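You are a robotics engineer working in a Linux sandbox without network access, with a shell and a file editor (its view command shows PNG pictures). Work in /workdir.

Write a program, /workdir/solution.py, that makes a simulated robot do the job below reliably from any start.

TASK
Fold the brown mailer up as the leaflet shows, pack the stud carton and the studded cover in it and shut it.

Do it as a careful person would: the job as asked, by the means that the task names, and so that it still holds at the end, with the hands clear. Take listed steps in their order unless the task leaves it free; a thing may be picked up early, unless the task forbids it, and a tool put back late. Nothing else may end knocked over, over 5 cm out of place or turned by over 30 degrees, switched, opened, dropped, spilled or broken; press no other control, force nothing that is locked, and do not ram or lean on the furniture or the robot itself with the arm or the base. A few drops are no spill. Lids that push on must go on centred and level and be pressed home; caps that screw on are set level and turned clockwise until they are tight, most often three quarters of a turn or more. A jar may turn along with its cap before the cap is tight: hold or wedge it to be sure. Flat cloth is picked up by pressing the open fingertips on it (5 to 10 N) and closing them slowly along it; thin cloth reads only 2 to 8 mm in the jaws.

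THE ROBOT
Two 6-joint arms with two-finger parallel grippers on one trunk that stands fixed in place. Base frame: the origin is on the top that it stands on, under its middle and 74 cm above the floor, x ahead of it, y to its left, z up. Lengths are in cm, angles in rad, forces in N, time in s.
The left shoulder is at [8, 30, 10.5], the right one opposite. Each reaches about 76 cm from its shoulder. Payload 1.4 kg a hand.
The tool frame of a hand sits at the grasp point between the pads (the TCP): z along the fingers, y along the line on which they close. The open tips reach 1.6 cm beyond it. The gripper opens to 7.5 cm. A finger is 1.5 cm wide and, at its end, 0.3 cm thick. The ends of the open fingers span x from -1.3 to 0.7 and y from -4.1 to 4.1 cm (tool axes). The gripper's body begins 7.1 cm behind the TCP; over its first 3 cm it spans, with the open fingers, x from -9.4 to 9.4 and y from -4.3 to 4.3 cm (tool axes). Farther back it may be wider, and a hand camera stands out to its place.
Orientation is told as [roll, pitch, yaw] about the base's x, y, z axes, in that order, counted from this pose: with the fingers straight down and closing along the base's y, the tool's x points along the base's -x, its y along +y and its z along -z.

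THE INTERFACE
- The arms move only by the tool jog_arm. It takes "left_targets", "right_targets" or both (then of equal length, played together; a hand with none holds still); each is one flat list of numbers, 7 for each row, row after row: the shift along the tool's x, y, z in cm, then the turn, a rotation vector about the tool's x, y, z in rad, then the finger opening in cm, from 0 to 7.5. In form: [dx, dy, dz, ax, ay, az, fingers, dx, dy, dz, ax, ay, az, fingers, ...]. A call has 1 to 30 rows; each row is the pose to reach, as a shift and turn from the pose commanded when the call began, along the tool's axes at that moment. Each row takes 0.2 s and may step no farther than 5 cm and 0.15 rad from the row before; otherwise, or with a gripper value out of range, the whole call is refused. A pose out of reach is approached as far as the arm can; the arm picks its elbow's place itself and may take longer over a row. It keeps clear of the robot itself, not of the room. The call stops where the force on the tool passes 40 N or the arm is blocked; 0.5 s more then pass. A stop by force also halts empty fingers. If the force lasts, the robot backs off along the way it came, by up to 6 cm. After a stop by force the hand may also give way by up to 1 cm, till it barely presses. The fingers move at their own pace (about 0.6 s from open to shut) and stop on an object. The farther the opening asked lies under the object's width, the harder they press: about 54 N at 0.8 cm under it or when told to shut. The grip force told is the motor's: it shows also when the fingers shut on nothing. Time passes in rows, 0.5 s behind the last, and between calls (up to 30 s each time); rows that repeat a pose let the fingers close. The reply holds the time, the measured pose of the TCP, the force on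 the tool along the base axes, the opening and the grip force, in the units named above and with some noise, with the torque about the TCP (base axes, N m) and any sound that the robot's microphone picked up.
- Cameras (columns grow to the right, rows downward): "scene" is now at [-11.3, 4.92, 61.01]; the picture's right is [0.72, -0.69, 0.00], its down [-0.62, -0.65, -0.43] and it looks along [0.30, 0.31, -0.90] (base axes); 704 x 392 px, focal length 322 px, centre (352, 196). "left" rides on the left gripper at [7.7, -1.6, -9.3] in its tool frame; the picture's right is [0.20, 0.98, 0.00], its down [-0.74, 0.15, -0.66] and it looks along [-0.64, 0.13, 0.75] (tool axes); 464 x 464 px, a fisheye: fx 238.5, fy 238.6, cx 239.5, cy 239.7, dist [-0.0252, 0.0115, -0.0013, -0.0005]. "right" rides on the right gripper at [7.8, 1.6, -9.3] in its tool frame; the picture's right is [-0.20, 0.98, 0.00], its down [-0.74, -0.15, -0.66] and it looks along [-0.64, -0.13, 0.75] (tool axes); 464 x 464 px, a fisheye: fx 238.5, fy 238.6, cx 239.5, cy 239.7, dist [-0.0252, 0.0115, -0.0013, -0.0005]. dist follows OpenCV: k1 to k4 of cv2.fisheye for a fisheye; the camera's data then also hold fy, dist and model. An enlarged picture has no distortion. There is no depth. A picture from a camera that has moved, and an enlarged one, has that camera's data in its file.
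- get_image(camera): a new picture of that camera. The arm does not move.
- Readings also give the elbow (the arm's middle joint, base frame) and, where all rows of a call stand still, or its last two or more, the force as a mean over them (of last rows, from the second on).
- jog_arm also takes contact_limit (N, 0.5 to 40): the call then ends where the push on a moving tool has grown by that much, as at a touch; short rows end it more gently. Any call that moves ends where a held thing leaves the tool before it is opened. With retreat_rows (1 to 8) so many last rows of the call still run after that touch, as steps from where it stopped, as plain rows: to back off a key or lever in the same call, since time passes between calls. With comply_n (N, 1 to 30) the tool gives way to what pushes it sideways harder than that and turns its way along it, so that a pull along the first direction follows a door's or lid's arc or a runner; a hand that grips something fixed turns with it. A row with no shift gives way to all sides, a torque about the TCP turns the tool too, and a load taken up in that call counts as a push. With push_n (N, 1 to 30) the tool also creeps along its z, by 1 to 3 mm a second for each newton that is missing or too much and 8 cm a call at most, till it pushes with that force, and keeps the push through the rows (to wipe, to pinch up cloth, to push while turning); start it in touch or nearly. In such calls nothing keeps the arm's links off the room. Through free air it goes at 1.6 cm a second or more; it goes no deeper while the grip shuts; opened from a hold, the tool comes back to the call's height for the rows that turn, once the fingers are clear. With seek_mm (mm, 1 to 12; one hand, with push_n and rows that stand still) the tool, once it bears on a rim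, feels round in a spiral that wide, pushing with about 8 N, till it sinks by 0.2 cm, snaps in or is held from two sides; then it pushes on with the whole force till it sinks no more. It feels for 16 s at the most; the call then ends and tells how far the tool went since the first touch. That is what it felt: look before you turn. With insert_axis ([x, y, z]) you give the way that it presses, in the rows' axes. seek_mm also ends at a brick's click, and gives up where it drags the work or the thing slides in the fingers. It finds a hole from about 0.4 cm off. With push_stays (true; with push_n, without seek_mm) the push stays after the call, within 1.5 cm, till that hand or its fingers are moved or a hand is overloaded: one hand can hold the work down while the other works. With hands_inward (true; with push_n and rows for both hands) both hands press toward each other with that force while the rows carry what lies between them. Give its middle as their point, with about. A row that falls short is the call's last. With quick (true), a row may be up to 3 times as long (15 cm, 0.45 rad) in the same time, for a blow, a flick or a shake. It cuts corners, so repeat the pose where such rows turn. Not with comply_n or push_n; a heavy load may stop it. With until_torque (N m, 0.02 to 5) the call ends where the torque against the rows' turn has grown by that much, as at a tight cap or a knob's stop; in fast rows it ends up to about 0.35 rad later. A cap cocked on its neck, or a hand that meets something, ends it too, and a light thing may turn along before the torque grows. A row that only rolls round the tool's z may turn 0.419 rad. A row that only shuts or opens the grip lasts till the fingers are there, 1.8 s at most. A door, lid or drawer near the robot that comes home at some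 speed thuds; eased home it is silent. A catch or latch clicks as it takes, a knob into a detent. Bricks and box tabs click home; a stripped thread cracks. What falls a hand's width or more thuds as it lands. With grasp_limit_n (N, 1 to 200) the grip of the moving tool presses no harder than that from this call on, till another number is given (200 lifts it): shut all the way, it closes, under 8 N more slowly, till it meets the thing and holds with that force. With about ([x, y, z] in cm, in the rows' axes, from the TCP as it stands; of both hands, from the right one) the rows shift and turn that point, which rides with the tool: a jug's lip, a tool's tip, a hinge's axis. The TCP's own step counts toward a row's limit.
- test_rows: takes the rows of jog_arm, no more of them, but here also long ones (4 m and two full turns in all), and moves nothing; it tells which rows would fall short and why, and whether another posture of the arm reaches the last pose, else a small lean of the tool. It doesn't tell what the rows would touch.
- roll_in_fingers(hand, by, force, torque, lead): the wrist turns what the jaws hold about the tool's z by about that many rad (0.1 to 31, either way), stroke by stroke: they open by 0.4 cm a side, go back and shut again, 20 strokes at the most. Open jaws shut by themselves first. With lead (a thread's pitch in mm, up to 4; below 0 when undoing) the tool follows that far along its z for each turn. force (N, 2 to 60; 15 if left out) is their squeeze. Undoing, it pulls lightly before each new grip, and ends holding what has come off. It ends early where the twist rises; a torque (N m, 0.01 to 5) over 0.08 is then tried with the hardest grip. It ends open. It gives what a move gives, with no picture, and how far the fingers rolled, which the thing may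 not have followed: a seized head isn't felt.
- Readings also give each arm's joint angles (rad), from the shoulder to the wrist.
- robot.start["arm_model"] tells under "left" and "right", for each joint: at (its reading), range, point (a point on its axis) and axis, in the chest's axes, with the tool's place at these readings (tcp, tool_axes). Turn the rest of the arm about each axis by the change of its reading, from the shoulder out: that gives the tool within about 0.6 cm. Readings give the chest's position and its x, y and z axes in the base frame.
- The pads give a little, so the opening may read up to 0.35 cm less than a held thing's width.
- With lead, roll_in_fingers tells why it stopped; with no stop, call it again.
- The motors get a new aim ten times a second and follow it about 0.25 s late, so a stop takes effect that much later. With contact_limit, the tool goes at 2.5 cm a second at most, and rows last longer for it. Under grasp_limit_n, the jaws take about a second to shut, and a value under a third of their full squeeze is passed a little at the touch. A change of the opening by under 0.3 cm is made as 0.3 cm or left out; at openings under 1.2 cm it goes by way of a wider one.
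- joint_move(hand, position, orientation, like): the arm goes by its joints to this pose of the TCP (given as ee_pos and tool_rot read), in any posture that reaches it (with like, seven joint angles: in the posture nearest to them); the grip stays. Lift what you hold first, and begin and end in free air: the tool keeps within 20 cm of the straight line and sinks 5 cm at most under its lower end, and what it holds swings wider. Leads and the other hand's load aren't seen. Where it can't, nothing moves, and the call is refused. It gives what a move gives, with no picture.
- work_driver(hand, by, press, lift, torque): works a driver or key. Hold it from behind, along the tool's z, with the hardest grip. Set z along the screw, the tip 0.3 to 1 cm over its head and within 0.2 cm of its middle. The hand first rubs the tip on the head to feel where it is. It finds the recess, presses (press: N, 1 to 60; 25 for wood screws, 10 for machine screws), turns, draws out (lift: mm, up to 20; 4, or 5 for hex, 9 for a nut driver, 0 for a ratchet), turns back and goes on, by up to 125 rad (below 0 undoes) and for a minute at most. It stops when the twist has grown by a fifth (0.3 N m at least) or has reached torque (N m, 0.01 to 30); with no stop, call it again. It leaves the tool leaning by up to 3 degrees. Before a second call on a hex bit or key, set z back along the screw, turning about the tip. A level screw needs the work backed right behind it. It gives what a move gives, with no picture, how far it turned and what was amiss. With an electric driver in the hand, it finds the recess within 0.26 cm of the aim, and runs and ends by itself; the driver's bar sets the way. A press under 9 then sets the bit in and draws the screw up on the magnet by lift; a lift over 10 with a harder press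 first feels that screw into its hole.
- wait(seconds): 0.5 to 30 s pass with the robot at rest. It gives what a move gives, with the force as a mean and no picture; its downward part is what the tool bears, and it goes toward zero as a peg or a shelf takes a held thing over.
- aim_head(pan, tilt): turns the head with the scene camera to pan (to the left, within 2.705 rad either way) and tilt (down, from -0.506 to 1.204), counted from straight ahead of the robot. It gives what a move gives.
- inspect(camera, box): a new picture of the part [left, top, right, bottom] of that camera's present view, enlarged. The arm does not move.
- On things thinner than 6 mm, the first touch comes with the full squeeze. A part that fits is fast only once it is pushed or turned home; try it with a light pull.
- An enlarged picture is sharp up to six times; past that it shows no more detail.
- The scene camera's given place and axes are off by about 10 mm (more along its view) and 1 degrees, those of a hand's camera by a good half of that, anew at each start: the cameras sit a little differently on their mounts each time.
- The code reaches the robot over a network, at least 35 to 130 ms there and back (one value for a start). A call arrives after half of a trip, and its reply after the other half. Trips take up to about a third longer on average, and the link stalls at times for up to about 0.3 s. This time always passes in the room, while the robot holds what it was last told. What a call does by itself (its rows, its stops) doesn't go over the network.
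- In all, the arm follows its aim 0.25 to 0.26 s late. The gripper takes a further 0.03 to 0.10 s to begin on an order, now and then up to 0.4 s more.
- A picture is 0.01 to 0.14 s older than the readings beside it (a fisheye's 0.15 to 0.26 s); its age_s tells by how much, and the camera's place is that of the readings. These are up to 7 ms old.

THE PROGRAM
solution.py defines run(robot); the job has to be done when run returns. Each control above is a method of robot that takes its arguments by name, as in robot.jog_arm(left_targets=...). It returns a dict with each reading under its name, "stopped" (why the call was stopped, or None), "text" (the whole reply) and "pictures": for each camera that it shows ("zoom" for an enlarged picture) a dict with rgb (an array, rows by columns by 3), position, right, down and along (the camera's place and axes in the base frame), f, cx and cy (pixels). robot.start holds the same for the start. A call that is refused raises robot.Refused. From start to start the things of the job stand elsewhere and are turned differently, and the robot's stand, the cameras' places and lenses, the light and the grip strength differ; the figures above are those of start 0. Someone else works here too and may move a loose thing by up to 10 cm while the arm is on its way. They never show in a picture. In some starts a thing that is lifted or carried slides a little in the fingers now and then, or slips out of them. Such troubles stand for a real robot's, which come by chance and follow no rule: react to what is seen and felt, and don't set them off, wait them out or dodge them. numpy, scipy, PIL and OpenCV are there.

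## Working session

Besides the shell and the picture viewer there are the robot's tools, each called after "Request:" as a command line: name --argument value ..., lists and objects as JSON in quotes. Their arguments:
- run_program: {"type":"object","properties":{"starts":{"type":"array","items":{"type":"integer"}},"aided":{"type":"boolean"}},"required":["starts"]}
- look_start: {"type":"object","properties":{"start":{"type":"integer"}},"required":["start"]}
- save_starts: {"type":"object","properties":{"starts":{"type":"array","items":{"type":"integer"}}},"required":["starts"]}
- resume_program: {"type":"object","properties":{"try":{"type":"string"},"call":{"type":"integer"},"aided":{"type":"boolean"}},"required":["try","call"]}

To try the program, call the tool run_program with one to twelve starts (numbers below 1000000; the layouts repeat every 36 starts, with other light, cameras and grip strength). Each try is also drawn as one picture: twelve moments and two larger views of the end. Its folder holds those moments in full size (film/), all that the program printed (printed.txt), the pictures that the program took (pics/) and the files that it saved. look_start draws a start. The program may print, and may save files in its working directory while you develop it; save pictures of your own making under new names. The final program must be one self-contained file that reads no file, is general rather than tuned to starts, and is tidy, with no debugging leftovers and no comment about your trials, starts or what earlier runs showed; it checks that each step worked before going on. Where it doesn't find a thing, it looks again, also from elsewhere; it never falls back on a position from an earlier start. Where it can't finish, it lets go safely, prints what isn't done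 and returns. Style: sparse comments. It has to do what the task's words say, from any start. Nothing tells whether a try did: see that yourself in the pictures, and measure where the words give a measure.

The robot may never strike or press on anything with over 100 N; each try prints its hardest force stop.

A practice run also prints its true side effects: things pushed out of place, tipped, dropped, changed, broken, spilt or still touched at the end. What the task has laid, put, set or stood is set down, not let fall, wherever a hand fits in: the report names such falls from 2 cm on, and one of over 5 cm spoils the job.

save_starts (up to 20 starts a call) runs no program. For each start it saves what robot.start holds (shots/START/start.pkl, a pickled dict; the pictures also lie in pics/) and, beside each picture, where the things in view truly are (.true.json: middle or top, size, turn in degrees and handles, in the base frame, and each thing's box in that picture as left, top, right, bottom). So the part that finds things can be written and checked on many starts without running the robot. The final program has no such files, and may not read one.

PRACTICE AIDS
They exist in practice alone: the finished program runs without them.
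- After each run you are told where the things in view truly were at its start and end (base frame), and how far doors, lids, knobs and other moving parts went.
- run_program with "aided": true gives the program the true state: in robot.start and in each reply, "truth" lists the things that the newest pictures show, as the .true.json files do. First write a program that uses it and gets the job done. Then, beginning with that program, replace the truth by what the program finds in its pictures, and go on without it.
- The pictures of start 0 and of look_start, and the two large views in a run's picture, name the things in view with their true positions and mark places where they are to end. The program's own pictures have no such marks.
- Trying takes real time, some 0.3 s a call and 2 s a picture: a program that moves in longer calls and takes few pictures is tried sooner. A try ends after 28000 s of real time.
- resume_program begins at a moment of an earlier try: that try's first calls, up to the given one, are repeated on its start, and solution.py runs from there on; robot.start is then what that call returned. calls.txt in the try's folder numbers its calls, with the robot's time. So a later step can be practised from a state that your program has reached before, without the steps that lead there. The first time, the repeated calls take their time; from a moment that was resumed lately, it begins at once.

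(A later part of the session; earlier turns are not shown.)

```bash
cd /workdir && sed -n 900,1250p solution.py
```

```text
        """Brings the blank to a place between the arms, lid away. Strokes overshoot by what the fingers bend."""
        spots = [vec(x, y, 0) * side for x, y in [(9.3, 12.3), (0, 14.5), (-9.3, 12.3)] for side in (1, -1)]
        for _ in range(16):
            _, y, yaw = self.box
            swing = wrap(goal[2] - yaw - 100) + 100
            shift = (goal - self.box)[:2]
            if norm(shift) < 1.3 and abs(swing) < 5:
                return
            if norm(shift) > 5:
                shift[1] *= shift[0] < 4 or abs(swing) < 45  # first out from the leaflet's foot
                self.drag({self.left if y > 0 else self.right: (4, 0, 0)}, self.box + [*(shift + unit(shift)), 0])
                continue
            swing = np.clip(1.1 * swing + np.clip(swing, -3, 3), -100, 100)
            spot = min(spots, key=lambda p: abs(wrap(bearing(p) + yaw + 0.2 * swing - 90)))
            begin = wrap(bearing(spot) + yaw - 90)
            if spot[0] * spot[1] * swing < 0:  # one finger creeps toward the card's edge
                swing = np.clip(swing, -42, 42)
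            self.drag({arm: arm.side * spot for arm in self.arms},
                      self.box + [*(shift + 0.5 * unit(shift)), np.clip(swing, -72 - begin, 72 - begin)])
        raise Failed("the mailer could not be laid square")

    def spot_thing(self, name, view):
        score, place = find_thing(view, name, *(((22, 20), (28, 60)) if view.camera == "scene" else (view.p, (18, 18))))
        if score > 0.45 and view.camera == "scene":
            score, place = find_thing(self.close_up(vec(*place[:2], 1), 11), name, place, (3, 3))
        expected = name in self.things and norm((place - self.things[name])[:2]) < 2.5
        if score < (0.56 if expected else 0.66):
            return False
        self.things[name] = place
        return True

    def locate_thing(self, name):
        """Finds a thing, where it was last first. The left arm, which may hide it, moves between the looks."""
        searches = [[vec(18, 35, 0), vec(20, -15, 0), vec(4, 55, 0)]]
        if name in self.things:
            searches.insert(0, [self.things[name] * [1, 1, 0]])
        for spots in searches:
            for x, y, heading in [(26, 46, 20), (32, 22, -10), (14, 60, 60), (20, 42, 40), (12, 47, 70)]:
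                self.swing({self.left: (vec(x, y, 13), upright(heading), OPEN)})
                if (any(self.spot_thing(name, self.aim(spot)) for spot in spots)
                        or self.spot_thing(name, self.picture("left"))):
                    return self.rest()
        raise Failed(f"the {name} was not found")

    def margin(self, arm, pose):
        """How well a pose keeps from the arm's limits, the robot's body and the leaflet."""
        q, miss = arm.solve(*pose[:2])
        balls = arm.balls(q - arm.fit[:6], pose[2]) - [*arm.fit[6:9], 0]  # the robot guards itself by its readings
        return min(4 - 20 * miss, 1 + 10 * np.abs(q - arm.limits).min(), body_gap(balls),
                   (balls[:, 0] + 7 + 0.3 * balls[:, 2] - balls[:, 3]).min())

    def ease(self, arm, name, place, lean):
        """The least margin of a grip on a thing at this place, its yaw being the hand's heading."""
        hand = arm.balls(arm.solve(*over(place, lean, 0)[:2])[0], OPEN)[:36]
        gaps = [(cdist(hand[:, :3], footprint(other, at)) - hand[:, 3:]).min() + 1
                for other, at in self.things.items() if other != name]
        return min(gaps + [self.margin(arm, over(place, lean, z)) for z in (0, 6)])

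    def grips_on(self, name, arms, leans):
        """The ways to grip a thing, the best first: margin, arm, turn against the thing's yaw, and lean."""
        ways = [(min(3, self.ease(arm, name, self.things[name] + flip * UP, lean))
                 - 2 * self.thwarted.count((name, arm, lean)), arm, flip, lean)
                for arm in arms for flip in (0, 180) for lean in leans]
        return sorted(ways, key=lambda way: 0.01 * abs(way[3]) - min(way[0], 3 if way[1] is self.left else 0.8))

    def pick(self, arm, name, flip, lean):
        """Takes a thing after a last look from the hand, and returns where it lay."""
        place = self.things[name] + flip * UP
        self.swing({arm: over(place, lean, 6)})
        self.call("wait", seconds=0.5)
        view = self.picture(arm.name)
        score, seen = find_thing(view, name, place, (4, 4))
        along, across, twist = (seen - place) @ rz(place[2])
        if score > 0.55 and abs(along) < 1.8 and abs(across) < 1.5 and abs(wrap(twist, 180)) < 10:
            place = place + rz(place[2]) @ vec(0.3 * along, 0.8 * across, 0.5 * wrap(twist, 180))
        elif self.doubted is None or norm(place[:2] - self.doubted) > 0.7:
            self.doubted = place[:2]
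            raise Lost(f"the {name} was moved")
        self.trace(arm, [over(place, lean, 4), over(place, lean, 2.8), over(place, lean, 0.1, step=0.6)], 1)
        self.go({arm: [self.shifted(arm, 0, 0)]}, hold=4, grasp_limit_n=25)
        if not self.holds(arm, name):
            raise Lost(f"the {name} is not in the jaws")
        return place

    def holds(self, arm, name):
        return arm.opening == 0 and abs(self.gap(arm) - THINGS[name][1]) < 0.7

    def haul(self, arm, name, lean, begin, end):
        """Carries a thing low over the table, on an arc round the arm's base."""
        def polar(place):
            out = place[:2] - arm.base[:2]
            return norm(out), bearing(out), wrap(place[2] - bearing(out))

        def arc(bulge):
            stations = np.linspace(polar(begin), polar(end), 8) + np.outer(sin(np.linspace(0, 180, 8)), (bulge, 0, 0))
            return [arm.base + [r * cos(angle), r * sin(angle), angle + roll] for r, angle, roll in stations]

        def safety(place):
            return min(2, self.margin(arm, over(place, lean, 2)), *(1 + 0.3 * (self.table - place[:2])))

        places = max(map(arc, (0, -3, 3, -6, 6, -9, 9)), key=lambda way: min(map(safety, way[1:-1])))
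        others = [at[:2] for other, at in self.things.items() if other != name]
        z = 3.3 if cdist(np.array(places)[:, :2], others).min() < 10 else 1.7
        self.go({arm: [over(place, lean, z, 0, 2.5) for place in places]}, loaded=True)

    def set_down(self, arm, name, place, lean, floor):
        self.trace(arm, [over(place, lean, floor + 1.2, 0), over(place, lean, floor - 0.2, 0, TOUCH)], 1, loaded=True)
        if not self.holds(arm, name):
            raise Lost(f"the {name} slipped out")
        self.things[name], self.thwarted = place, []

    def readiness(self, name, place, lean=PACKING_LEAN):
        """How well the left hand can take a thing from this place."""
        return max(self.ease(self.left, name, place + flip * UP, lean) for flip in (0, 180))

    def free_place(self, arm, name, lean, least_y):
        """Where this grip can leave a thing for the left hand to take: beyond least_y, or between the arms."""
        handy, then = (vec(30, least_y + 12), PACKING_LEAN) if arm is self.left else (vec(22, 3), 0)
        spots = np.mgrid[9:min(34, self.table[0] - 3):1.5, handy[1] - 9:self.table[1] - 2:1.5].reshape(2, -1).T
        present = self.things.pop(name)
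        best = 0, None
        for spot in sorted(spots, key=lambda spot: norm(spot - handy))[:200]:
            for place in (vec(*spot, yaw) for yaw in range(-180, 180, 15)):
                points = footprint(name, place)
                if points[:, 1].min() > handy[1] - 11.5 and self.clearance(points).min() > 2:
                    if (ease := self.ease(arm, name, place, lean) + 0.7) > max(1.5, best[0]):
                        best = max(best, (min(ease, max(0.1, self.readiness(name, place, then))), place), key=lambda b: b[0])
            if best[0] > 2:
                break
        self.things[name] = present
        return best[1]

    def scoot(self, name):
        """Slides a thing out of a spot too tight for a grip, with the shut fingers on its top."""
        def room(spot):
            points = footprint(name, spot)
            return min(self.clearance(points).min(), foot_gaps(points).min(), norm(points).min() - 6, spot[0],
                       *(self.table - 2 - spot[:2]))

        def handiness(spot):
            return max(self.ease(arm, name, spot + flip * UP, lean)
                       for arm in self.arms for flip in (0, 180) for lean in LEANS[::2])

        def touch(spot, z, step=1.5):
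            return vec(*spot[:2], z), axes, 0, step

        place = self.things.pop(name)
        goals = [place + rz(angle) @ (far, 0, 0) for far in (6, 11) for angle in range(0, 360, 20)]
        goals = [goal for goal in goals if room(goal) > 0.2 and room((goal + place) / 2) > min(0.2, room(place) - 0.3)]
        self.things[name] = place
        if not goals:
            raise Failed(f"there is no way to move the {name}")
        goal = max(goals, key=lambda goal: min(handiness(goal), 2.5) - 0.1 * norm(goal - place))
        arm, axes = max(((arm, upright(heading, 20, toward)) for arm in self.arms
                         for heading in range(0, 360, 30) for toward in range(0, 360, 30)),
                        key=lambda way: min(self.margin(way[0], (vec(*spot[:2], 1.5), way[1], 0)) for spot in (place, goal)))
        self.swing({arm: touch(place, 6)})
        self.go({arm: [touch(place, 2.8), touch(place, 0.5, TOUCH)]})
        z = max(self.where(arm)[0][2] - 0.7, 0.5)
        self.trace(arm, [touch(spot, z, 0.6) for spot in np.linspace(place, goal, 5)[1:]], vec(1.5, 1.5, 0))
        self.go({arm: [touch(goal, 6)]})
        self.things[name] = goal
        self.rest(arm)

    def shift(self, name, least_y):
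        """Moves a thing toward the left side, as far as one hand can."""
        for margin, arm, flip, lean in self.grips_on(name, self.arms, LEANS)[:8]:
            goal = self.free_place(arm, name, lean, least_y) if margin > 0.3 else None
            if goal is not None:
                return self.transfer(arm, name, flip, lean, goal)
        self.scoot(name)

    def park(self, name):
        """Gets a thing out of the area where the box is folded."""
        for _ in range(8):
            if footprint(name, self.things[name])[:, 1].min() > WORK_WIDTH:
                return
            self.shift(name, WORK_WIDTH)
            self.locate_thing(name)
        raise Failed(f"the {name} could not be moved aside")

    def transfer(self, arm, name, flip, lean, goal, gate=None):
        """Moves a thing to the goal, from the gate on over the box's wall. Ends at rest, whatever came of it."""
        def over_box():
            return gate is not None and norm((arm.pose()[0] - self.box)[:2]) < 17

        try:
            self.haul(arm, name, lean, self.pick(arm, name, flip, lean), goal if gate is None else gate)
            if gate is not None:
                self.go({arm: [over(gate, lean, 8, 0, 2.5), over(goal, lean, 8, 0, 2.5)]}, loaded=True)
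            self.set_down(arm, name, goal, lean, 0 if gate is None else THICK)
        except Failed as failure:
            if not isinstance(failure, Lost):
                self.thwarted.append((name, arm, lean))
            if self.holds(arm, name):
                if over_box():
                    self.go({arm: [self.raised(arm, 8), over(gate, lean, 8, 0)]})
                self.go({arm: [self.raised(arm, 1.2), (*self.raised(arm, 0), TOUCH)]})
        self.go({arm: [self.shifted(arm, 0, max(self.gap(arm), THINGS[name][1] + 1.2))]}, hold=2)
        with suppress(Failed):
            self.go({arm: [self.raised(arm, 9 if over_box() else 6)]}, grasp_limit_n=200)
            if over_box():
                self.go({arm: [over(gate, lean, 9, arm.opening, 2.5)]})
        self.rest(arm)

    def packed(self, name):
        corners = (footprint(name, self.things[name]) - self.box) @ rz(self.box[2])
        return np.all(np.abs(corners[:, :2]) < (5.7, 9.2))

    def pack(self, name):
        for _ in range(8):
            self.lay(self.right, vec(28, -4, 0), 4)
            self.locate_thing(name)
            if self.packed(name):
                return
            margin, _, flip, _ = self.grips_on(name, [self.left], [PACKING_LEAN])[0]
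            if margin < 1 and norm((self.things[name] - self.box)[:2]) > 12:
                self.shift(name, 14)
                continue
            goal, gate = (placed((0.3, side, 0), self.box) + self.box[2] * UP for side in (BERTHS[name], 18.5))
            self.transfer(self.left, name, flip, PACKING_LEAN, goal, gate)
        raise Failed(f"the {name} could not be packed")

    def on(self, arm, point, axes, opening=0.0, step=1.5, finger=0):
        """A pose told for the left hand in the box's frame, mirrored for the right hand.

        With `finger` (1 or -1) the point is the tip of the finger on that side of the tool's y.
        """
        mirror, spin = np.diag([1.0, arm.side, 1.0]), rz(self.box[2])
        middle = vec(*point) - finger * opening / 2 * axes[:, 1]
        return placed(mirror @ middle, self.box), spin @ mirror @ axes @ mirror, opening, step

    def holding(self, arm, opening=0.0, by=(0, 0, 0), roll=0.0, pitch=0.0, step=1.0):
        """The pose of a hand that holds the box, shifted `by`.

        `roll` lifts the box's other end; `pitch` turns the front wall inward about its crease.
        """
        (point, axes), tilt, pivot = self.grips[arm], rx(-roll) @ ry(pitch), vec(-6.15, 10.8, 0)
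        return self.on(arm, pivot + tilt @ (point - pivot) + by, tilt @ axes, opening, step)

    def check_grip(self, *arms):
        if not all(0.1 < self.gap(arm) < 1.5 for arm in arms):
            raise Lost("the card is not in the jaws")

    def approach(self, goals):
        """Swings up to the box and makes sure that it is still there."""
        self.swing(goals)
        self.check_grip(*self.grips)
        if not self.grips and not self.unmoved():
            raise Lost("the box was moved")

    def leave(self, arm, by):
        self.go({arm: [self.shifted(arm, rz(self.box[2]) @ (vec(*by) * [1, arm.side, 1]))]}, step=2.5)
        self.rest(arm)

    def wall_grip(self, arm):
        """The poses by which an arm takes its rolled side wall, or else the front wall."""
        point, axes = SIDE_GRIP if arm in self.locked else FRONT_GRIP
        above = point + (-0.8, -6 * axes[1, 2], 6)
        return self.on(arm, above, axes, 5), self.on(arm, point, axes, 5), self.on(arm, point, axes, 0, 0.4)

    def take(self, arm):
        above, *way = self.wall_grip(arm)
        self.approach({arm: above})
        self.go({arm: way}, hold=2)
        self.check_grip(arm)
        self.note_grip(arm, press=0.3)
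        self.folds["front"] = 90

    def let_go(self, arm):
        self.go({arm: [self.holding(arm, 4), self.holding(arm, 4, (-1, 1, 6.5), step=2)]})
        del self.grips[arm]
        self.rest(arm)

    def carry(self, arm, goal):
        for _ in range(3):
            way = []
            for self.box in np.linspace(self.box, goal, 4)[1:]:
                way.append(self.holding(arm))
            self.go({arm: way})
            self.check_grip(arm)
            self.look()
            if apart(self.box, goal) < 1.5:
                return
        raise Lost("the box does not follow the hand")

    def bring(self, arm, goal):
        """Carries the box to a place, where this arm alone keeps hold of it."""
        def reach(a):
            return min(self.margin(a, pose) for pose in self.wall_grip(a))

        other = self.other(arm)
        if other in self.grips:
            self.let_go(other)
            self.look()
        if arm not in self.grips:
            if reach(arm) < min(0, reach(other)):
                self.lay(other, vec(27, 0, 0), 0)
            self.take(arm)
        self.carry(arm, goal)

    def lay(self, arm, goal, within):
        """Leaves the box near a place, with both hands off it."""
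        if apart(self.box, goal) > within:
            self.bring(arm, goal)
        for holder in list(self.grips):
            self.let_go(holder)
        self.look()

    def clasp(self, arm, name, point, heading, folds, opening=0.0, step=1.0, flip=1):
        """The pose with the jaws on both faces of a panel, one pad against its outer face."""
        R, t = panel_frames((0, 0, 0), folds)[name]
        along = vec(cos(heading), sin(heading), 0)
        axes = R @ np.c_[flip * np.cross(UP, along), flip * UP, along]
        return self.on(arm, R @ vec(*point, THICK / 2) + t, axes, opening, step, -flip)

    def raise_front(self, hand):
        """Tips the blank over the table's edge to get hold of the front wall, and stands that wall up."""
        def wall(angle, opening=0.0, shift=(0, 0, 0), step=1.0):
            p, *rest = self.clasp(hand, "front", (-8.6, 6.5), -30, {"front": angle}, opening, step)
            return p + rz(self.box[2]) @ shift, *rest

        def flap(z, step=2.5):
            return self.on(helper, (27, 1, z), upright(50, 45, 145), 0, step)

        helper = self.other(hand)
        self.square_blank(vec(*between(self.table[0], {34: (25.2, 0.7, 12), 42: (29.7, -1, 3), 48: (33, -1, 0)})))
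        dip = np.interp(self.table[0] - self.box[0], (9, 18), (4, 2.8)) * (1 - self.folds.get("front", 0) / 45)
        self.approach({helper: flap(4), hand: wall(66, OPEN, (-5.9, 0, 1.6))})
        self.go({hand: [wall(66, OPEN, (-5.9, 0, -1.55))], helper: [flap(1)]})
        self.go({helper: [flap(-dip, 0.3)]})
        self.go({hand: [wall(50, OPEN, (-1.7, 0, -1.1), 0.6), wall(42, OPEN, (-0.7, 0, -1), 0.5)]})
        self.go({hand: [wall(42, 3, (-0.7, 0, -1), 0.5), wall(42, 1.8, (-0.7, 0, -0.7), 0.5)]}, hold=1)
        self.go({hand: [wall(42, 0, (-0.7, 0, 0), 0.5)], helper: [flap(0, 0.6), flap(5)]}, hold=2)
        self.check_grip(hand)
        self.rest(helper)
        way = [wall(angle) for angle in (55, 70, 85)]
        self.box = FRONT_PLACE
        self.go({hand: way + [wall(angle) for angle in (100, 115, 130, 140)]})
        self.call("wait", seconds=6)
        self.go({hand: [wall(120), wall(100), wall(80, shift=(0, 0, -1))]})
        self.note_grip(hand)
        self.folds["front"] = 70
        self.let_go(hand)

    def crease_front(self, hand):
        """Bends the front wall far over, so that it springs back upright."""
        self.bring(hand, FRONT_PLACE)
        self.box = FRONT_PLACE
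        self.go({hand: [self.holding(hand, by=0.2 * UP, pitch=pitch) for pitch in (15, 30, 45, 58)]})
        self.call("wait", seconds=6)
```

```bash
cd /workdir && sed -n 1250,1565p solution.py
```

```text
        self.call("wait", seconds=6)
        self.go({hand: [self.holding(hand, pitch=pitch) for pitch in (35, 15, 0)]})
        self.check_grip(hand)

    def raise_back(self, hand):
        """Lifts one side of the blank to get hold of a back ear, and creases the back wall by that ear."""
        def wall(angle, bend, z, opening=0.0, out=0.0, step=1.0):
            p, *rest = self.clasp(hand, ear, (9.3, 14.2), -114, {"back": angle, ear: bend}, opening, step, flip=-1)
            return p + rz(self.box[2]) @ vec(0.4 * out, out, z), *rest

        ear, holder = ("back ear", 1), self.other(hand)
        self.bring(holder, vec(27, -9.5, 8))
        self.approach({hand: wall(0, 42, 2, opening=6, out=7)})
        self.go({holder: [self.holding(holder, by=0.6 * UP, roll=9, step=0.3)], hand: [wall(0, 38, -1.2, opening=6, out=7)]})
        self.go({hand: [wall(0, 38, -1.2, opening=6, step=0.6)]})
        self.go({holder: [self.holding(holder, step=0.3)], hand: [wall(0, 38, 0, opening=4, step=0.3)]})
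        self.go({hand: [wall(0, 38, 0.3, step=0.3)]}, hold=3)
        self.check_grip(hand, holder)
        self.go({hand: [wall(35, 30, 1.5)]})
        self.folds["back"] = 35
        self.let_go(holder)
        for key in [(65, 22, 2.3), (90, 0, 2.6), (115, -24, 1.6), (132, -24, 0.5), (148, -22, 0.3)]:
            self.go({hand: [wall(*key)]})
            self.check_grip(hand)
        self.call("wait", seconds=6)
        self.go({hand: [wall(130, -24, 0.3), wall(112, -24, 0.5), wall(98, -22, 0.8)]})
        self.go({hand: [self.shifted(hand, 0, 4)]})
        self.folds["back"] = 82
        self.leave(hand, (2, 4, 4))

    def fold_ears(self, hand):
        sweeps = {("back ear", 8.6): {-35: (45, 37, 84), 60: (48, 40, 82), 145: (53, 47, 100)},
                  ("front ear", -8.6): {-35: (-7, 35, 142), 60: (11, 38, 140), 145: (20, 38, 112)}}
        self.bring(self.other(hand), vec(27, -7, -8) if hand is self.left else vec(28.5, 2, 15))
        for (kind, x), postures in sweeps.items():
            def at(angle, up=0.0, step=1.0):
                R, t = panel_frames((0, 0, 0), {**self.folds, (kind, 1): angle})[kind, 1]
                return self.on(hand, R @ vec(x, 14.7, -0.5) + t + up * vec(0, 0.7, 1),
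                               upright(*between(angle, postures)), 0, step)

            self.approach({hand: at(-35, 4)})
            self.trace(hand, [at(angle) for angle in (-35, 0, 25, 45, 65, 85)], 1.2)
            self.go({hand: [at(angle) for angle in (110, 125, 140, 155)]})
            self.call("wait", seconds=5)
            self.go({hand: [at(110), at(85), at(60, 1), at(60, 5, 2)]})
            self.check_grip(*self.grips)
            self.folds[kind, hand.side] = 76
        self.rest(hand)

    def beside(self, hand, y, z, lean, opening=0.0, step=1.0):
        """The pose with the outer fingertip at this height beside the box, the jaws across the side wall."""
        return self.on(hand, (-0.8, y, z), rx(-lean) @ ry(-np.interp(y, (11, 21), (36, 12))) @ DOWN, opening, step, 1)

    def raise_side(self, hand):
        """Tilts the box to get a finger under a side wall, and stands that wall up."""
        holder, at = self.other(hand), partial(self.beside, hand)
        self.bring(holder, SIDE_PLACE * [1, hand.side, hand.side])
        self.approach({hand: at(26, 3.5, 48)})
        self.go({holder: [self.holding(holder, roll=11, step=0.3)]})
        self.go({hand: [at(24.5, 1.2, 48), at(21.2, 1.2, 48)]})
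        self.go({hand: [at(19.8, 4.4, 48)], holder: [self.holding(holder, pitch=-8, step=0.3)]})
        self.check_grip(holder)
        self.go({hand: [at(19.3, 5, 50, 3.3)]})
        self.trace(hand, [at(17.3, 4.7, 52, 6), at(14, 4.9, 52, 6), at(11.3, 4.6, 52, 6)], 1)
        self.call("wait", seconds=3)
        self.go({hand: [at(23, 5, 52, 6)], holder: [self.holding(holder)]})
        self.folds.update({("outer", hand.side): 50, ("top", hand.side): 25})
        self.rest(hand)

    def back_ear(self, hand, back, bend=93, opening=0.0, up=0.0, step=1.0):
        """The pose that holds a back ear from above, with the back wall and the ear at these angles."""
        R, t = panel_frames((0, 0, 0), {"back": back, ("back ear", 1): bend})["back ear", 1]
        axes = ry(90 - back) @ rz(bend - 90) @ upright(0, 50, 180)
        return self.on(hand, R @ vec(9 + up, 13.6 + 0.3 * up, THICK / 2) + t, axes, opening, step)

    def right_back(self, hand):
        """Changes over to a back ear and holds the sagging back wall upright by it, for the side wall to close."""
        self.let_go(hand)
        self.look({("outer", -hand.side): 90, ("top", -hand.side): 50, ("inner", -hand.side): 20})
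        ear = partial(self.back_ear, hand, self.folds["back"])
        self.swing({hand: ear(80, 4, 7)})
        self.go({hand: [ear(80, 4), ear(80, step=0.4)]}, hold=2)
        self.check_grip(hand)
        self.go({hand: [ear(), self.back_ear(hand, 86)]})
        self.note_grip(hand)

    def roll_side(self, hand):
        """One finger holds the outer wall upright, the other rolls the inner wall over, and both press it home."""
        helper, at = self.other(hand), partial(self.beside, hand)
        self.bring(helper, SIDE_PLACE * [1, hand.side, hand.side])
        self.approach({hand: at(24, 3.3, 52, 3.3)})
        self.old_clicks.setdefault(hand, self.clicks)
        self.trace(hand, [at(18.5, 3.3, 52, 3.3), at(14.5, 4.1, 52, 6), at(12.5, 4.6, 52, 6), at(11.3, 4.6, 52, 6)], 1)
        self.go({hand: [at(11, 4.5, 33, 5.7, 0.5)]})
        if not self.locked:
            self.right_back(helper)
        self.go({hand: [at(11.1, 4.5, 14, 5.6, 0.5), at(11.1, 3.3, 4, 4.7, 0.5)]})
        if not self.locked:
            self.go({helper: [self.back_ear(helper, 89.5)]})
        for _ in range(4):  # a fresh crease jams the tabs on the floor
            self.go({hand: [at(11.1, 2.2, 0, 3.5, 0.3)]})
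            self.call("wait", seconds=4)
            self.go({hand: [at(11.1, 1.4, 0, 2.3, 0.3), at(10.5, 1.5, 0, 0, 0.3)]}, hold=4)
            self.call("wait", seconds=3)
            if self.gap(hand) < 1.15:
                break
            self.go({hand: [at(11.1, 2.2, 0, 3.5, 0.5), at(11.1, 3.3, 4, 5.6, 0.5)]})
        if not 0.6 < self.gap(hand) < 1.3:
            raise Lost("the inner wall was not caught")
        self.grips[hand] = vec(-0.8, 10.5, 3.8), upright(0, 36, 180)
        self.seat_tabs(hand)
        self.locked.add(hand)
        self.folds.update({(kind, hand.side): 90 for kind in ("outer", "top", "inner", "front ear", "back ear")}, back=89)
        self.go({hand: [self.holding(hand)]}, hold=2)
        self.let_go(helper)

    def seat_tabs(self, hand):
        """Slides the lightly shut jaws down the doubled wall till its tabs click into the floor."""
        helper, light = self.other(hand), 0.8
        for back in (89.5, 89.5, 87, 87, 84, 92, 95, 89.5, 89.5):
            self.go({hand: [self.shifted(hand, 0, 1.3), self.holding(hand, 1.3, step=0.5)]}, hold=1)
            if self.clicks > self.old_clicks[hand]:
                return
            if not self.locked:
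                self.go({helper: [self.back_ear(helper, back)]})
            self.go({hand: [self.holding(hand, light)]}, hold=3)
            squeeze = self.last[hand.name + "_finger_force"]
            self.go({hand: [self.holding(hand, light, (-0.7, 0.3, -4.2), step=0.25)]}, hold=2)
            self.go({hand: [self.holding(hand, light, -2.2 * UP)]})
            light += np.clip((squeeze - 9) / 100, -0.1, 0.1)
        if self.clicks == self.old_clicks[hand]:
            raise Failed("the tabs did not click home")

    def fold_flap(self, hand):
        """Turns the flap forward by its end, as far as the wrist rolls.

        A half folded flap is taken the other way up, and askew to keep the fingers off the wing.
        """
        def at(angle, opening=0.0, out=0.0, step=1.0):
            R, t = panel_frames((0, 0, 0), {**self.folds, "flap": angle - lid})["flap"]
            askew = turn(np.radians(np.interp(angle, (90, 135), (skew, 0))) * R[:, 2])
            axes = askew @ ry(roll - angle) @ upright(-90, 90, 90)
            return self.on(hand, R @ vec(x, y + out, THICK / 2) + t, axes, opening, step)

        self.bring(self.other(hand), LID_PLACE * [1, hand.side, hand.side])
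        lid, flap = self.folds["lid"], self.folds.get("flap", 0)
        x, y, roll, skew, squeeze = (27.5, 6.8, 0, 0, 200) if flap < 45 else (28.6, 7.6, 180, -25, 25)
        begin, end, rest = (lid + flap, 110, 65) if flap < 45 else (max(lid + flap, 72), lid + 146, 85)
        self.approach({hand: at(begin, 5.5, 6)})
        self.go({hand: [at(begin, 5.5), at(begin, step=0.6)]}, hold=3, grasp_limit_n=squeeze)
        self.check_grip(hand)
        self.trace(hand, [at(angle) for angle in np.linspace(begin, end, 5)[1:]], 1.5)
        self.call("wait", seconds=6)
        self.go({hand: [at(rest + 35), at(rest + 12), at(rest + 5, 3.5)]})
        self.go({hand: [at(rest + 5, 3.5, 7, 2)]}, grasp_limit_n=200)
        self.folds["flap"] = rest
        self.rest(hand)

    def fold_wing(self, hand):
        """Sweeps a wing forward with one finger and pinches it against the lid, so that it springs back square."""
        def at(angle, opening, out=0.0, step=1.0):
            folds = {**self.folds, "lid": lid + max(0, 10 * sin(1.7 * angle)), ("wing", 1): angle}
            R, t = panel_frames((0, 0, 0), folds)["wing", 1]
            axes = ry(-lid) @ rz(np.interp(angle, (45, 110), (25, 0))) @ upright(-90, 83, 90)
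            return self.on(hand, R @ vec(17.8, 13.7 + out, -0.15) + t, axes, opening, step, -1)

        def pinch(y, opening, behind=0.0, step=0.4):
            R, t = panel_frames((0, 0, 0), self.folds)["lid"]
            return self.on(hand, R @ vec(18.1, y, -behind) + t, ry(-lid) @ upright(-96, 89, 84), opening, step, 1)

        self.bring(self.other(hand), LID_PLACE * [1, hand.side, hand.side])
        lid = self.folds["lid"]
        self.approach({hand: at(-28, 2, 4)})
        self.go({hand: [at(angle, np.clip(2 + angle / 20, 2, 6)) for angle in np.linspace(-28, 110, 8)]})
        self.trace(hand, [at(110, 5), at(130, 3.7, step=0.5), pinch(6.3, 2.9), pinch(4.2, 2.65)], 1.5)
        self.call("wait", seconds=6)
        self.go({hand: [pinch(y, OPEN, 0.7, 1.5) for y in (7, 13)]})
        self.folds["wing", hand.side] = 90
        self.rest(hand)

    def shut_lid(self, hand):
        """Pinches the flap toward the lid and turns both down, while the other hand keeps the box from sliding away."""
        def pinch(lid, flap, rear=4.0, front=3.7, slack=0.0, back=0.0, step=0.6):
            frames = panel_frames((0, 0, 0), {**self.folds, "lid": lid, "flap": flap})
            a, b = (frames[name][0] @ vec(24.26 + x, -0.5, -slack) + frames[name][1]
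                    for name, x in (("lid", -rear), ("flap", front)))
            axes = ry(-bearing((a - b)[::2])) @ upright(-90, np.interp(lid + flap, (100, 140), (38, 28)), 90)
            return self.on(hand, (a + b) / 2 - back * axes[:, 2], axes, norm(a - b), step)

        def on_top(z, step):
            return self.on(hand, (-2, -0.5, z), upright(-90, 28, 90), 6.5, step, 1)

        def behind(x):
            return self.on(helper, (x, 4.5, 2.5), upright(-15, 38, 72))

        helper = self.other(hand)
        self.lay(helper, SHUT_PLACE, 2)
        lid, flap = self.folds["lid"], self.folds["flap"]
        self.approach({helper: behind(9), hand: pinch(lid, max(flap, 82), 2, 4.3, 0.9, 4.5)})
        self.go({helper: [behind(6.9)], hand: [pinch(lid, flap, 2, 4.3, 0.9, step=1)]})
        seating = [pinch(lid, 94, 2.7, 4.3, 0.2), pinch(lid, 108, 3.3, 4.1), pinch(lid + 3, 120), pinch(lid + 7, 127)]
        self.trace(hand, seating, 1.5)
        closing = [*(pinch(angle, 127) for angle in np.arange(lid + 13, 58, 8)), pinch(62, 125), pinch(70, 115, front=3)]
        self.trace(hand, closing, vec(1.2, 1.2, 2), lead=hand.pose()[0] - seating[-1][0])
        self.trace(hand, [pinch(79, 100, front=1.5, slack=0.2), *[on_top(5.8, TOUCH)] * 3], 2, lead=-0.8 * UP)
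        self.call("wait", seconds=5)
        self.go({hand: [on_top(9, 1), on_top(17, 2)], helper: [behind(9)]})
        self.rest()

    def press_lid(self, hand):
        def at(z, step=1.5):
            return self.on(hand, (-3.8, 0, z), upright(-40, 15, 140), 0, step)

        self.approach({hand: at(11.5)})
        self.go({hand: [at(8), at(4.9, TOUCH)]})
        self.call("wait", seconds=5)
        height = self.where(hand)[0][2]
        self.go({hand: [at(11.5)]})
        self.rest(hand)
        if height > 6.6:
            raise Failed("the lid does not go down")

    def stand_back(self):
        """Opens the jaws and backs both hands away, one that holds the box last."""
        for arm in sorted(self.arms, key=lambda arm: arm in self.grips):
            if arm in self.grips:
                with suppress(Failed):
                    self.go({arm: [self.holding(arm, step=0.3)]})
                    self.let_go(arm)
            self.grips.pop(arm, None)
            for back, up in ((6, 1), (3, 0.5), (0, 5), (4, 0)):
                (p, R), opening = self.where(arm), min(max(self.gap(arm) + 1, 3), OPEN)
                retreat = p - back * R[:, 2] + up * UP, R, opening
                if norm(p - self.rest_pose(arm)[0]) > 3 and self.margin(arm, retreat) > min(0, self.margin(arm, (p, R, opening))):
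                    with suppress(Failed):
                        self.go({arm: [(p, R, opening), retreat]}, grasp_limit_n=200)
                    with suppress(Failed):
                        self.rest(arm)

    def persist(self, what, step, subject, creases=None, slack=None):
        self.unfinished = what
        if not any(self.attempt(step, subject, creases or {}, slack) for _ in range(4)):
            raise Failed("it did not work in four attempts")

    def attempt(self, step, subject, creases, slack):
        """Does a step that turns creases to these angles. With `slack`, the head camera has to see them that near."""
        guesses = [{name: angle + share * (self.folds.get(name, 0) - angle) for name, angle in creases.items()}
                   for share in ((0, 0.5, 1) if creases else (0,))]
        try:
            step(subject)
        except Failed:
            self.stand_back()
            self.look(*reversed(guesses))
            return False
        if slack is None:
            self.look()
            return True
        self.look(*guesses)
        return all(self.folds[name] > angle - slack for name, angle in creases.items())

    def prepare(self):
        """Measures the robot and the table, clears the work area and lays the blank square in it."""
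        self.rest()
        self.locate_blank()
        self.persist("measuring the arms", self.measure, 5)
        for name in THINGS:
            self.persist(f"finding the {name}", self.locate_thing, name)
        self.persist("feeling for the table's edges", self.feel_table, max(place[1] for place in self.things.values()))
        for name in sorted(THINGS, key=lambda name: -self.things[name][1]):
            self.persist(f"moving the {name} aside", self.park, name)
        self.persist("laying the mailer square", self.square_blank, WORK_PLACE)
        self.persist("measuring the arms", self.measure, 7)

    def fold_tray(self):
        self.persist("raising the front wall", self.raise_front, self.right, {"front": 72}, 22)
        self.persist("creasing the front wall", self.crease_front, self.right)
        self.persist("raising the back wall", self.raise_back, self.left, {"back": 80}, 14)
        for hand in (self.right, self.left):
            self.persist(f"folding the {hand.name} ears", self.fold_ears, hand, {("back ear", hand.side): 80}, 17)
        for hand in (self.left, self.right):
            walls = {("outer", hand.side): 50, ("top", hand.side): 25}
            self.persist(f"raising the {hand.name} side wall", self.raise_side, hand, walls, 28)
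        for hand in (self.right, self.left):
            walls = {(kind, hand.side): 90 for kind in ("outer", "top", "inner")}
            self.persist(f"rolling the {hand.name} side wall", self.roll_side, hand, walls)

    def fill(self):
        for name in THINGS:
            self.persist(f"packing the {name}", self.pack, name)

    def shut(self):
        self.folds["lid"] = 0
        self.persist("folding the tuck flap", self.fold_flap, self.right, {"flap": 63}, 18)
        self.persist("creasing the tuck flap", self.fold_flap, self.right, {"flap": 83}, 9)
        for hand in (self.right, self.left):
            self.persist(f"folding the {hand.name} wing", self.fold_wing, hand, {("wing", hand.side): 90}, 20)
        self.persist("tucking the lid in", self.shut_lid, self.left, {"lid": 86, "flap": 93}, 23)
        self.persist("pressing the lid home", self.press_lid, self.left, {"lid": 91}, 28)


def run(robot):
    job = Job(robot)
    try:
        job.prepare()
        job.fold_tray()
        job.fill()
        job.shut()
        print("The mailer is folded, packed and shut.")
    except (Failed, robot.Refused) as failure:
        print(f"Not done: {job.unfinished} and all that follows ({failure}).")
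        with suppress(Failed, robot.Refused):
            job.stand_back()
```

```bash
cd /workdir && cat dev/build.py && head -5 src/40_job.py | cat -A | cut -c1-80 && head -4 src/30_things.py | cat -A | cut -c1-80
```

```text
"""src/*.py -> a tidy solution (argv[1], default /workdir/solution.py)"""
import ast, glob, re, sys
src = ''.join(open(f).read() for f in sorted(glob.glob('/workdir/src/*.py')))
DEV = {'log', 'show', 'rep', 'tip', 'snap', 'save', 'mark'}
tree = ast.parse(src); kill = set()
for n in ast.walk(tree):
    if isinstance(n, ast.Expr) and isinstance(n.value, ast.Call) and isinstance(n.value.func, ast.Attribute) \
            and isinstance(n.value.func.value, ast.Name) and n.value.func.value.id == 'self' and n.value.func.attr in DEV:
        kill |= set(range(n.lineno, n.end_lineno + 1))
lines = [l for i, l in enumerate(src.split('\n'), 1) if i not in kill and not l.endswith('# dev')]
out = '\n'.join(lines)
out = out.replace('import traceback\n', '').replace('        self.seen = view, clear\n', '')
out = out.replace('self.res = ', '')
out = re.sub(r'\bdev_\w+ = ', '', out)
out = re.sub(r'\n{4,}', '\n\n\n', out)
t = ast.parse(out)
# lint: unused locals, attributes and functions
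for f in ast.walk(t):
    if isinstance(f, ast.FunctionDef):
        st = {n.id for n in ast.walk(f) if isinstance(n, ast.Name) and isinstance(n.ctx, ast.Store)} | {a.arg for a in f.args.args}
        ld = {n.id for n in ast.walk(f) if isinstance(n, ast.Name) and isinstance(n.ctx, ast.Load)}
        un = {x for x in st - ld if x not in ('_', 'self')}
        if un: print('unused in', f.name, un)
        if f.name not in ('run', '__init__') and len(re.findall(rf'\b{f.name}\b', out)) < 2: print('unused def', f.name)
for n in t.body:
    if isinstance(n, ast.Assign):
        for x in n.targets:
            if isinstance(x, ast.Name) and len(re.findall(rf'\b{x.id}\b', out)) < 2: print('unused const', x.id)
for w in ('tbox', 'self.miss', 'traceback', 'truth', 'self.res', 'open('):
    if re.search(rf'(?<![\w_]){re.escape(w)}(?!\w)', out): print('LEFT', w)
long = [i for i, l in enumerate(out.split('\n'), 1) if len(l) > 130]
if long: print('long lines', long)
open(sys.argv[1] if len(sys.argv) > 1 else '/workdir/solution.py', 'w').write(out.rstrip('\n') + '\n')
print(out.count('\n'), 'lines')
WORK_PLACE = vec(25.5, -2.5, 0)$
FRONT_PLACE = vec(25, -2, -8)$
SIDE_PLACE = vec(27, -7, -8)$
LID_PLACE = vec(28, -6, 6)$
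SHUT_PLACE = vec(24.5, -4.5, 19)$
$
$
THINGS = {"carton": vec(8.5, 5.0, 2.0), "cover": vec(7.8, 5.4, 1.7)}$
$
```

```bash
cd /workdir && sed -i '1i\\n' src/40_job.py && head -4 src/40_job.py | cat -A | cut -c1-60 && python dev/build.py && grep -n -B4 '^WORK_PLACE' solution.py && python -c "import solution"
```

```text
$
$
WORK_PLACE = vec(25.5, -2.5, 0)$
FRONT_PLACE = vec(25, -2, -8)$
1563 lines
660-        reach, turns = (0.6, 0.6), np.arange(-7, 8)
661-    return score, place
662-
663-
664:WORK_PLACE = vec(25.5, -2.5, 0)
```

Request:
run_program --starts '[1008,1011,1014,1017,1020,1023,1026,1029,1032,1035,1038,1041]'

```text
start 1008: the program ran to its end; ended at 1220 s after 575 calls; force stops 0; side effects: none; picture: runs/103_start1008/film.png
truly, at the start (base frame, cm): brown mailer middle [20.1, 1.5, 0.2], turned 77.0 degrees; stud carton middle [19.0, 47.0, 1.0], turned 67.0 degrees; brown mailer inside top [19.7, 1.6, 0.3], turned 77.0 degrees; studded cover middle [1.9, 53.4, 0.9], turned -77.0 degrees; brown mailer right inner wall middle [24.7, 21.6, 0.2], turned to 0.0 degrees (shut 90.0, open 0.0); brown mailer right front ear middle [31.9, 12.4, 0.2], turned to -0.0 degrees (shut 90.0, open 0.0); brown mailer right wall top middle [24.0, 18.4, 0.2], turned to 0.0 degrees (shut 90.0, open 0.0); brown mailer left front ear middle [26.0, -13.4, 0.2], turned to -0.0 degrees (shut 90.0, open 0.0); brown mailer right outer wall middle [23.2, 15.1, 0.2], turned to 0.0 degrees (shut 90.0, open 0.0); brown mailer left inner wall middle [15.5, -18.6, 0.2], turned to 0.0 degrees (shut 90.0, open 0.0); brown mailer left wall top middle [16.2, -15.3, 0.2], turned to 0.0 degrees (shut 90.0, open 0.0); brown mailer right back ear middle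 [14.2, 16.5, 0.2], turned to 0.0 degrees (shut 90.0, open 0.0); brown mailer left outer wall middle [17.0, -12.0, 0.2], turned to 0.0 degrees (shut 90.0, open 0.0); brown mailer front wall middle [29.0, -0.5, 0.2], turned to 0.0 degrees (shut 90.0, open 0.0); brown mailer right lid wing middle [4.9, 17.3, 0.2], turned to 0.0 degrees (shut 90.0, open 0.0); brown mailer left back ear middle [8.3, -9.3, 0.2], turned to 0.0 degrees (shut 90.0, open 0.0)
truly, at the end (base frame, cm): brown mailer middle [24.6, -4.2, 0.2], turned -71.0 degrees; studded cover middle [23.7, -0.2, 1.2], turned -161.0 degrees; brown mailer right wall top middle [28.0, -14.1, 6.3], turned to 79.4 degrees (shut 90.0, open 0.0); brown mailer right outer wall middle [28.1, -14.4, 3.2], turned to 89.6 degrees (shut 90.0, open 0.0); brown mailer right inner wall middle [27.9, -13.7, 3.4], turned to 99.8 degrees (shut 90.0, open 0.0); brown mailer front wall middle [18.7, -6.2, 3.2], turned to 89.2 degrees (shut 90.0, open 0.0); brown mailer left wall top middle [21.1, 5.8, 6.3], turned to 80.1 degrees (shut 90.0, open 0.0); brown mailer tuck flap middle [19.0, -6.1, 3.1], turned to 88.7 degrees (shut 90.0, open 0.0); brown mailer left outer wall middle [21.0, 6.1, 3.2], turned to 89.6 degrees (shut 90.0, open 0.0); brown mailer lid middle [24.6, -4.1, 6.0], turned to 90.9 degrees (shut 90.0, open 0.0); brown mailer left lid wing middle [21.4, 5.0, 3.8], turned to 89.5 degrees (shut 90.0, open 0.0)
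truly, parts that move: brown mailer right inner wall turns from 90 (shut) to 0 (open) degrees: 0 at the start, 0 to 109.4 on the way, 99.8 at the end; brown mailer right front ear turns from 90 (shut) to 0 (open) degrees: -0 at the start, -13.1 to 148.5 on the way, 89.5 at the end; brown mailer right wall top turns from 90 (shut) to 0 (open) degrees: 0 at the start, 0 to 99.1 on the way, 79.4 at the end; brown mailer left front ear turns from 90 (shut) to 0 (open) degrees: -0 at the start, -13.1 to 141.2 on the way, 89.5 at the end; brown mailer right outer wall turns from 90 (shut) to 0 (open) degrees: 0 at the start, -0.2 to 94 on the way, 89.6 at the end; brown mailer left inner wall turns from 90 (shut) to 0 (open) degrees: 0 at the start, 0 to 108.4 on the way, 99.2 at the end; brown mailer left wall top turns from 90 (shut) to 0 (open) degrees: 0 at the start, 0 to 99.6 on the way, 80.1 at the end; brown mailer right back ear turns from 90 (shut) to 0 (open) degrees: 0 at the start, -1.1 to 148.6 on the way, 89.6 at the end
The mailer is folded, packed and shut.

start 1011: the program ran to its end; ended at 1207 s after 594 calls; force stops 0; side effects: none; picture: runs/103_start1011/film.png
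truly, at the start (base frame, cm): brown mailer middle [23.9, -15.9, 0.2], turned 67.0 degrees; stud carton middle [19.2, 35.8, 1.0], turned 60.0 degrees; brown mailer inside top [23.5, -15.8, 0.3], turned 67.0 degrees; studded cover middle [22.1, 14.0, 0.9], turned 98.0 degrees; brown mailer front wall middle [32.3, -19.5, 0.2], turned to 0.0 degrees (shut 90.0, open 0.0); brown mailer left front ear middle [27.0, -31.6, 0.2], turned to -0.0 degrees (shut 90.0, open 0.0); brown mailer left outer wall middle [18.4, -28.7, 0.2], turned to 0.0 degrees (shut 90.0, open 0.0); brown mailer right front ear middle [37.4, -7.3, 0.2], turned to -0.0 degrees (shut 90.0, open 0.0); brown mailer left wall top middle [17.1, -31.8, 0.2], turned to 0.0 degrees (shut 90.0, open 0.0); brown mailer left inner wall middle [15.8, -34.9, 0.2], turned to 0.0 degrees (shut 90.0, open 0.0); brown mailer right outer wall middle [29.3, -3.1, 0.2], turned to 0.0 degrees (shut 90.0, open 0.0); brown mailer left back ear middle [10.3, -24.5, 0.2], turned to 0.0 degrees (shut 90.0, open 0.0); brown mailer back wall middle [15.4, -12.3, 0.2], turned to -0.0 degrees (shut 90.0, open 0.0); brown mailer right wall top middle [30.6, 0.0, 0.2], turned to 0.0 degrees (shut 90.0, open 0.0); brown mailer right inner wall middle [31.9, 3.1, 0.2], turned to 0.0 degrees (shut 90.0, open 0.0); brown mailer right back ear middle [20.7, -0.2, 0.2], turned to 0.0 degrees (shut 90.0, open 0.0)
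truly, at the end (base frame, cm): brown mailer middle [24.5, -4.4, 0.2], turned -71.0 degrees; studded cover middle [23.9, -0.5, 1.2], turned -161.0 degrees; brown mailer right wall top middle [27.9, -14.3, 6.3], turned to 79.2 degrees (shut 90.0, open 0.0); brown mailer right outer wall middle [28.0, -14.7, 3.2], turned to 89.6 degrees (shut 90.0, open 0.0); brown mailer right inner wall middle [27.8, -14.0, 3.4], turned to 100.0 degrees (shut 90.0, open 0.0); brown mailer left wall top middle [21.1, 5.5, 6.3], turned to 79.5 degrees (shut 90.0, open 0.0); brown mailer front wall middle [18.6, -6.4, 3.2], turned to 89.1 degrees (shut 90.0, open 0.0); brown mailer tuck flap middle [18.9, -6.3, 3.1], turned to 88.6 degrees (shut 90.0, open 0.0); brown mailer left outer wall middle [21.0, 5.9, 3.2], turned to 89.6 degrees (shut 90.0, open 0.0); brown mailer lid middle [24.5, -4.4, 6.0], turned to 91.0 degrees (shut 90.0, open 0.0); brown mailer left lid wing middle [21.3, 4.7, 3.8], turned to 90.9 degrees (shut 90.0, open 0.0)
truly, parts that move: brown mailer front wall turns from 90 (shut) to 0 (open) degrees: 0 at the start, -0.2 to 142.7 on the way, 89.1 at the end; brown mailer left front ear turns from 90 (shut) to 0 (open) degrees: -0 at the start, -13.6 to 148 on the way, 89.5 at the end; brown mailer left outer wall turns from 90 (shut) to 0 (open) degrees: 0 at the start, -4.7 to 93.7 on the way, 89.6 at the end; brown mailer right front ear turns from 90 (shut) to 0 (open) degrees: -0 at the start, -13.6 to 151.8 on the way, 89.5 at the end; brown mailer left wall top turns from 90 (shut) to 0 (open) degrees: 0 at the start, 0 to 99.4 on the way, 79.5 at the end; brown mailer left inner wall turns from 90 (shut) to 0 (open) degrees: 0 at the start, 0 to 110.4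 on the way, 99.7 at the end; brown mailer right outer wall turns from 90 (shut) to 0 (open) degrees: 0 at the start, -0.2 to 93.4 on the way, 89.6 at the end; brown mailer left back ear turns from 90 (shut) to 0 (open) degrees: 0 at the start, -23.9 to 147.2 on the way, 89.6 at the end
The mailer is folded, packed and shut.

start 1014: the program ran to its end; ended at 1265 s after 610 calls; force stops 0; side effects: none; picture: runs/103_start1014/film.png
truly, at the start (base frame, cm): brown mailer middle [28.5, -24.1, 0.2], turned 91.0 degrees; stud carton middle [6.6, 10.4, 1.0], turned -171.0 degrees; brown mailer inside top [28.1, -24.1, 0.3], turned 91.0 degrees; studded cover middle [18.7, 18.7, 0.9], turned 89.0 degrees; brown mailer front wall middle [37.7, -24.0, 0.2], turned to 0.0 degrees (shut 90.0, open 0.0); brown mailer left front ear middle [37.7, -37.2, 0.2], turned to -0.0 degrees (shut 90.0, open 0.0); brown mailer left outer wall middle [28.7, -38.0, 0.2], turned to 0.0 degrees (shut 90.0, open 0.0); brown mailer left wall top middle [28.7, -41.4, 0.2], turned to 0.0 degrees (shut 90.0, open 0.0); brown mailer right front ear middle [37.4, -10.8, 0.2], turned to -0.0 degrees (shut 90.0, open 0.0); brown mailer left inner wall middle [28.8, -44.7, 0.2], turned to 0.0 degrees (shut 90.0, open 0.0); brown mailer back wall middle [19.3, -24.2, 0.2], turned to -0.0 degrees (shut 90.0, open 0.0); brown mailer left back ear middle [19.6, -37.5, 0.2], turned to 0.0 degrees (shut 90.0, open 0.0); brown mailer right outer wall middle [28.3, -10.2, 0.2], turned to 0.0 degrees (shut 90.0, open 0.0); brown mailer right wall top middle [28.3, -6.8, 0.2], turned to 0.0 degrees (shut 90.0, open 0.0); brown mailer right back ear middle [19.2, -11.0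, 0.2], turned to 0.0 degrees (shut 90.0, open 0.0); brown mailer right inner wall middle [28.2, -3.5, 0.2], turned to 0.0 degrees (shut 90.0, open 0.0)
truly, at the end (base frame, cm): brown mailer middle [24.6, -4.2, 0.2], turned -71.0 degrees; studded cover middle [24.2, -0.1, 1.2], turned 19.0 degrees; brown mailer right wall top middle [28.0, -14.1, 6.3], turned to 81.5 degrees (shut 90.0, open 0.0); brown mailer right outer wall middle [28.1, -14.4, 3.2], turned to 89.6 degrees (shut 90.0, open 0.0); brown mailer right inner wall middle [27.9, -13.8, 3.4], turned to 97.8 degrees (shut 90.0, open 0.0); brown mailer left wall top middle [21.2, 5.8, 6.3], turned to 79.8 degrees (shut 90.0, open 0.0); brown mailer front wall middle [18.8, -6.2, 3.2], turned to 89.1 degrees (shut 90.0, open 0.0); brown mailer left outer wall middle [21.1, 6.1, 3.2], turned to 89.6 degrees (shut 90.0, open 0.0); brown mailer lid middle [24.6, -4.2, 6.0], turned to 91.0 degrees (shut 90.0, open 0.0); brown mailer left inner wall middle [21.4, 5.4, 3.4], turned to 99.4 degrees (shut 90.0, open 0.0); brown mailer left lid wing middle [21.5, 5.0, 3.8], turned to 89.2 degrees (shut 90.0, open 0.0)
truly, parts that move: brown mailer front wall turns from 90 (shut) to 0 (open) degrees: 0 at the start, -0.1 to 138.8 on the way, 89.1 at the end; brown mailer left front ear turns from 90 (shut) to 0 (open) degrees: -0 at the start, -6.2 to 142.2 on the way, 89.5 at the end; brown mailer left outer wall turns from 90 (shut) to 0 (open) degrees: 0 at the start, -0.4 to 93.9 on the way, 89.6 at the end; brown mailer left wall top turns from 90 (shut) to 0 (open) degrees: 0 at the start, -0.1 to 99.4 on the way, 79.8 at the end; brown mailer right front ear turns from 90 (shut) to 0 (open) degrees: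 -0 at the start, -6.2 to 139.7 on the way, 89.5 at the end; brown mailer left inner wall turns from 90 (shut) to 0 (open) degrees: 0 at the start, 0 to 110.5 on the way, 99.4 at the end; brown mailer back wall turns from 90 (shut) to 0 (open) degrees: -0 at the start, -0.7 to 137.9 on the way, 91.2 at the end; brown mailer left back ear turns from 90 (shut) to 0 (open) degrees: 0 at the start, -21.4 to 142 on the way, 89.6 at the end
The mailer is folded, packed and shut.

start 1017: the program ran to its end; ended at 1109 s after 547 calls; force stops 0; side effects: none; picture: runs/103_start1017/film.png
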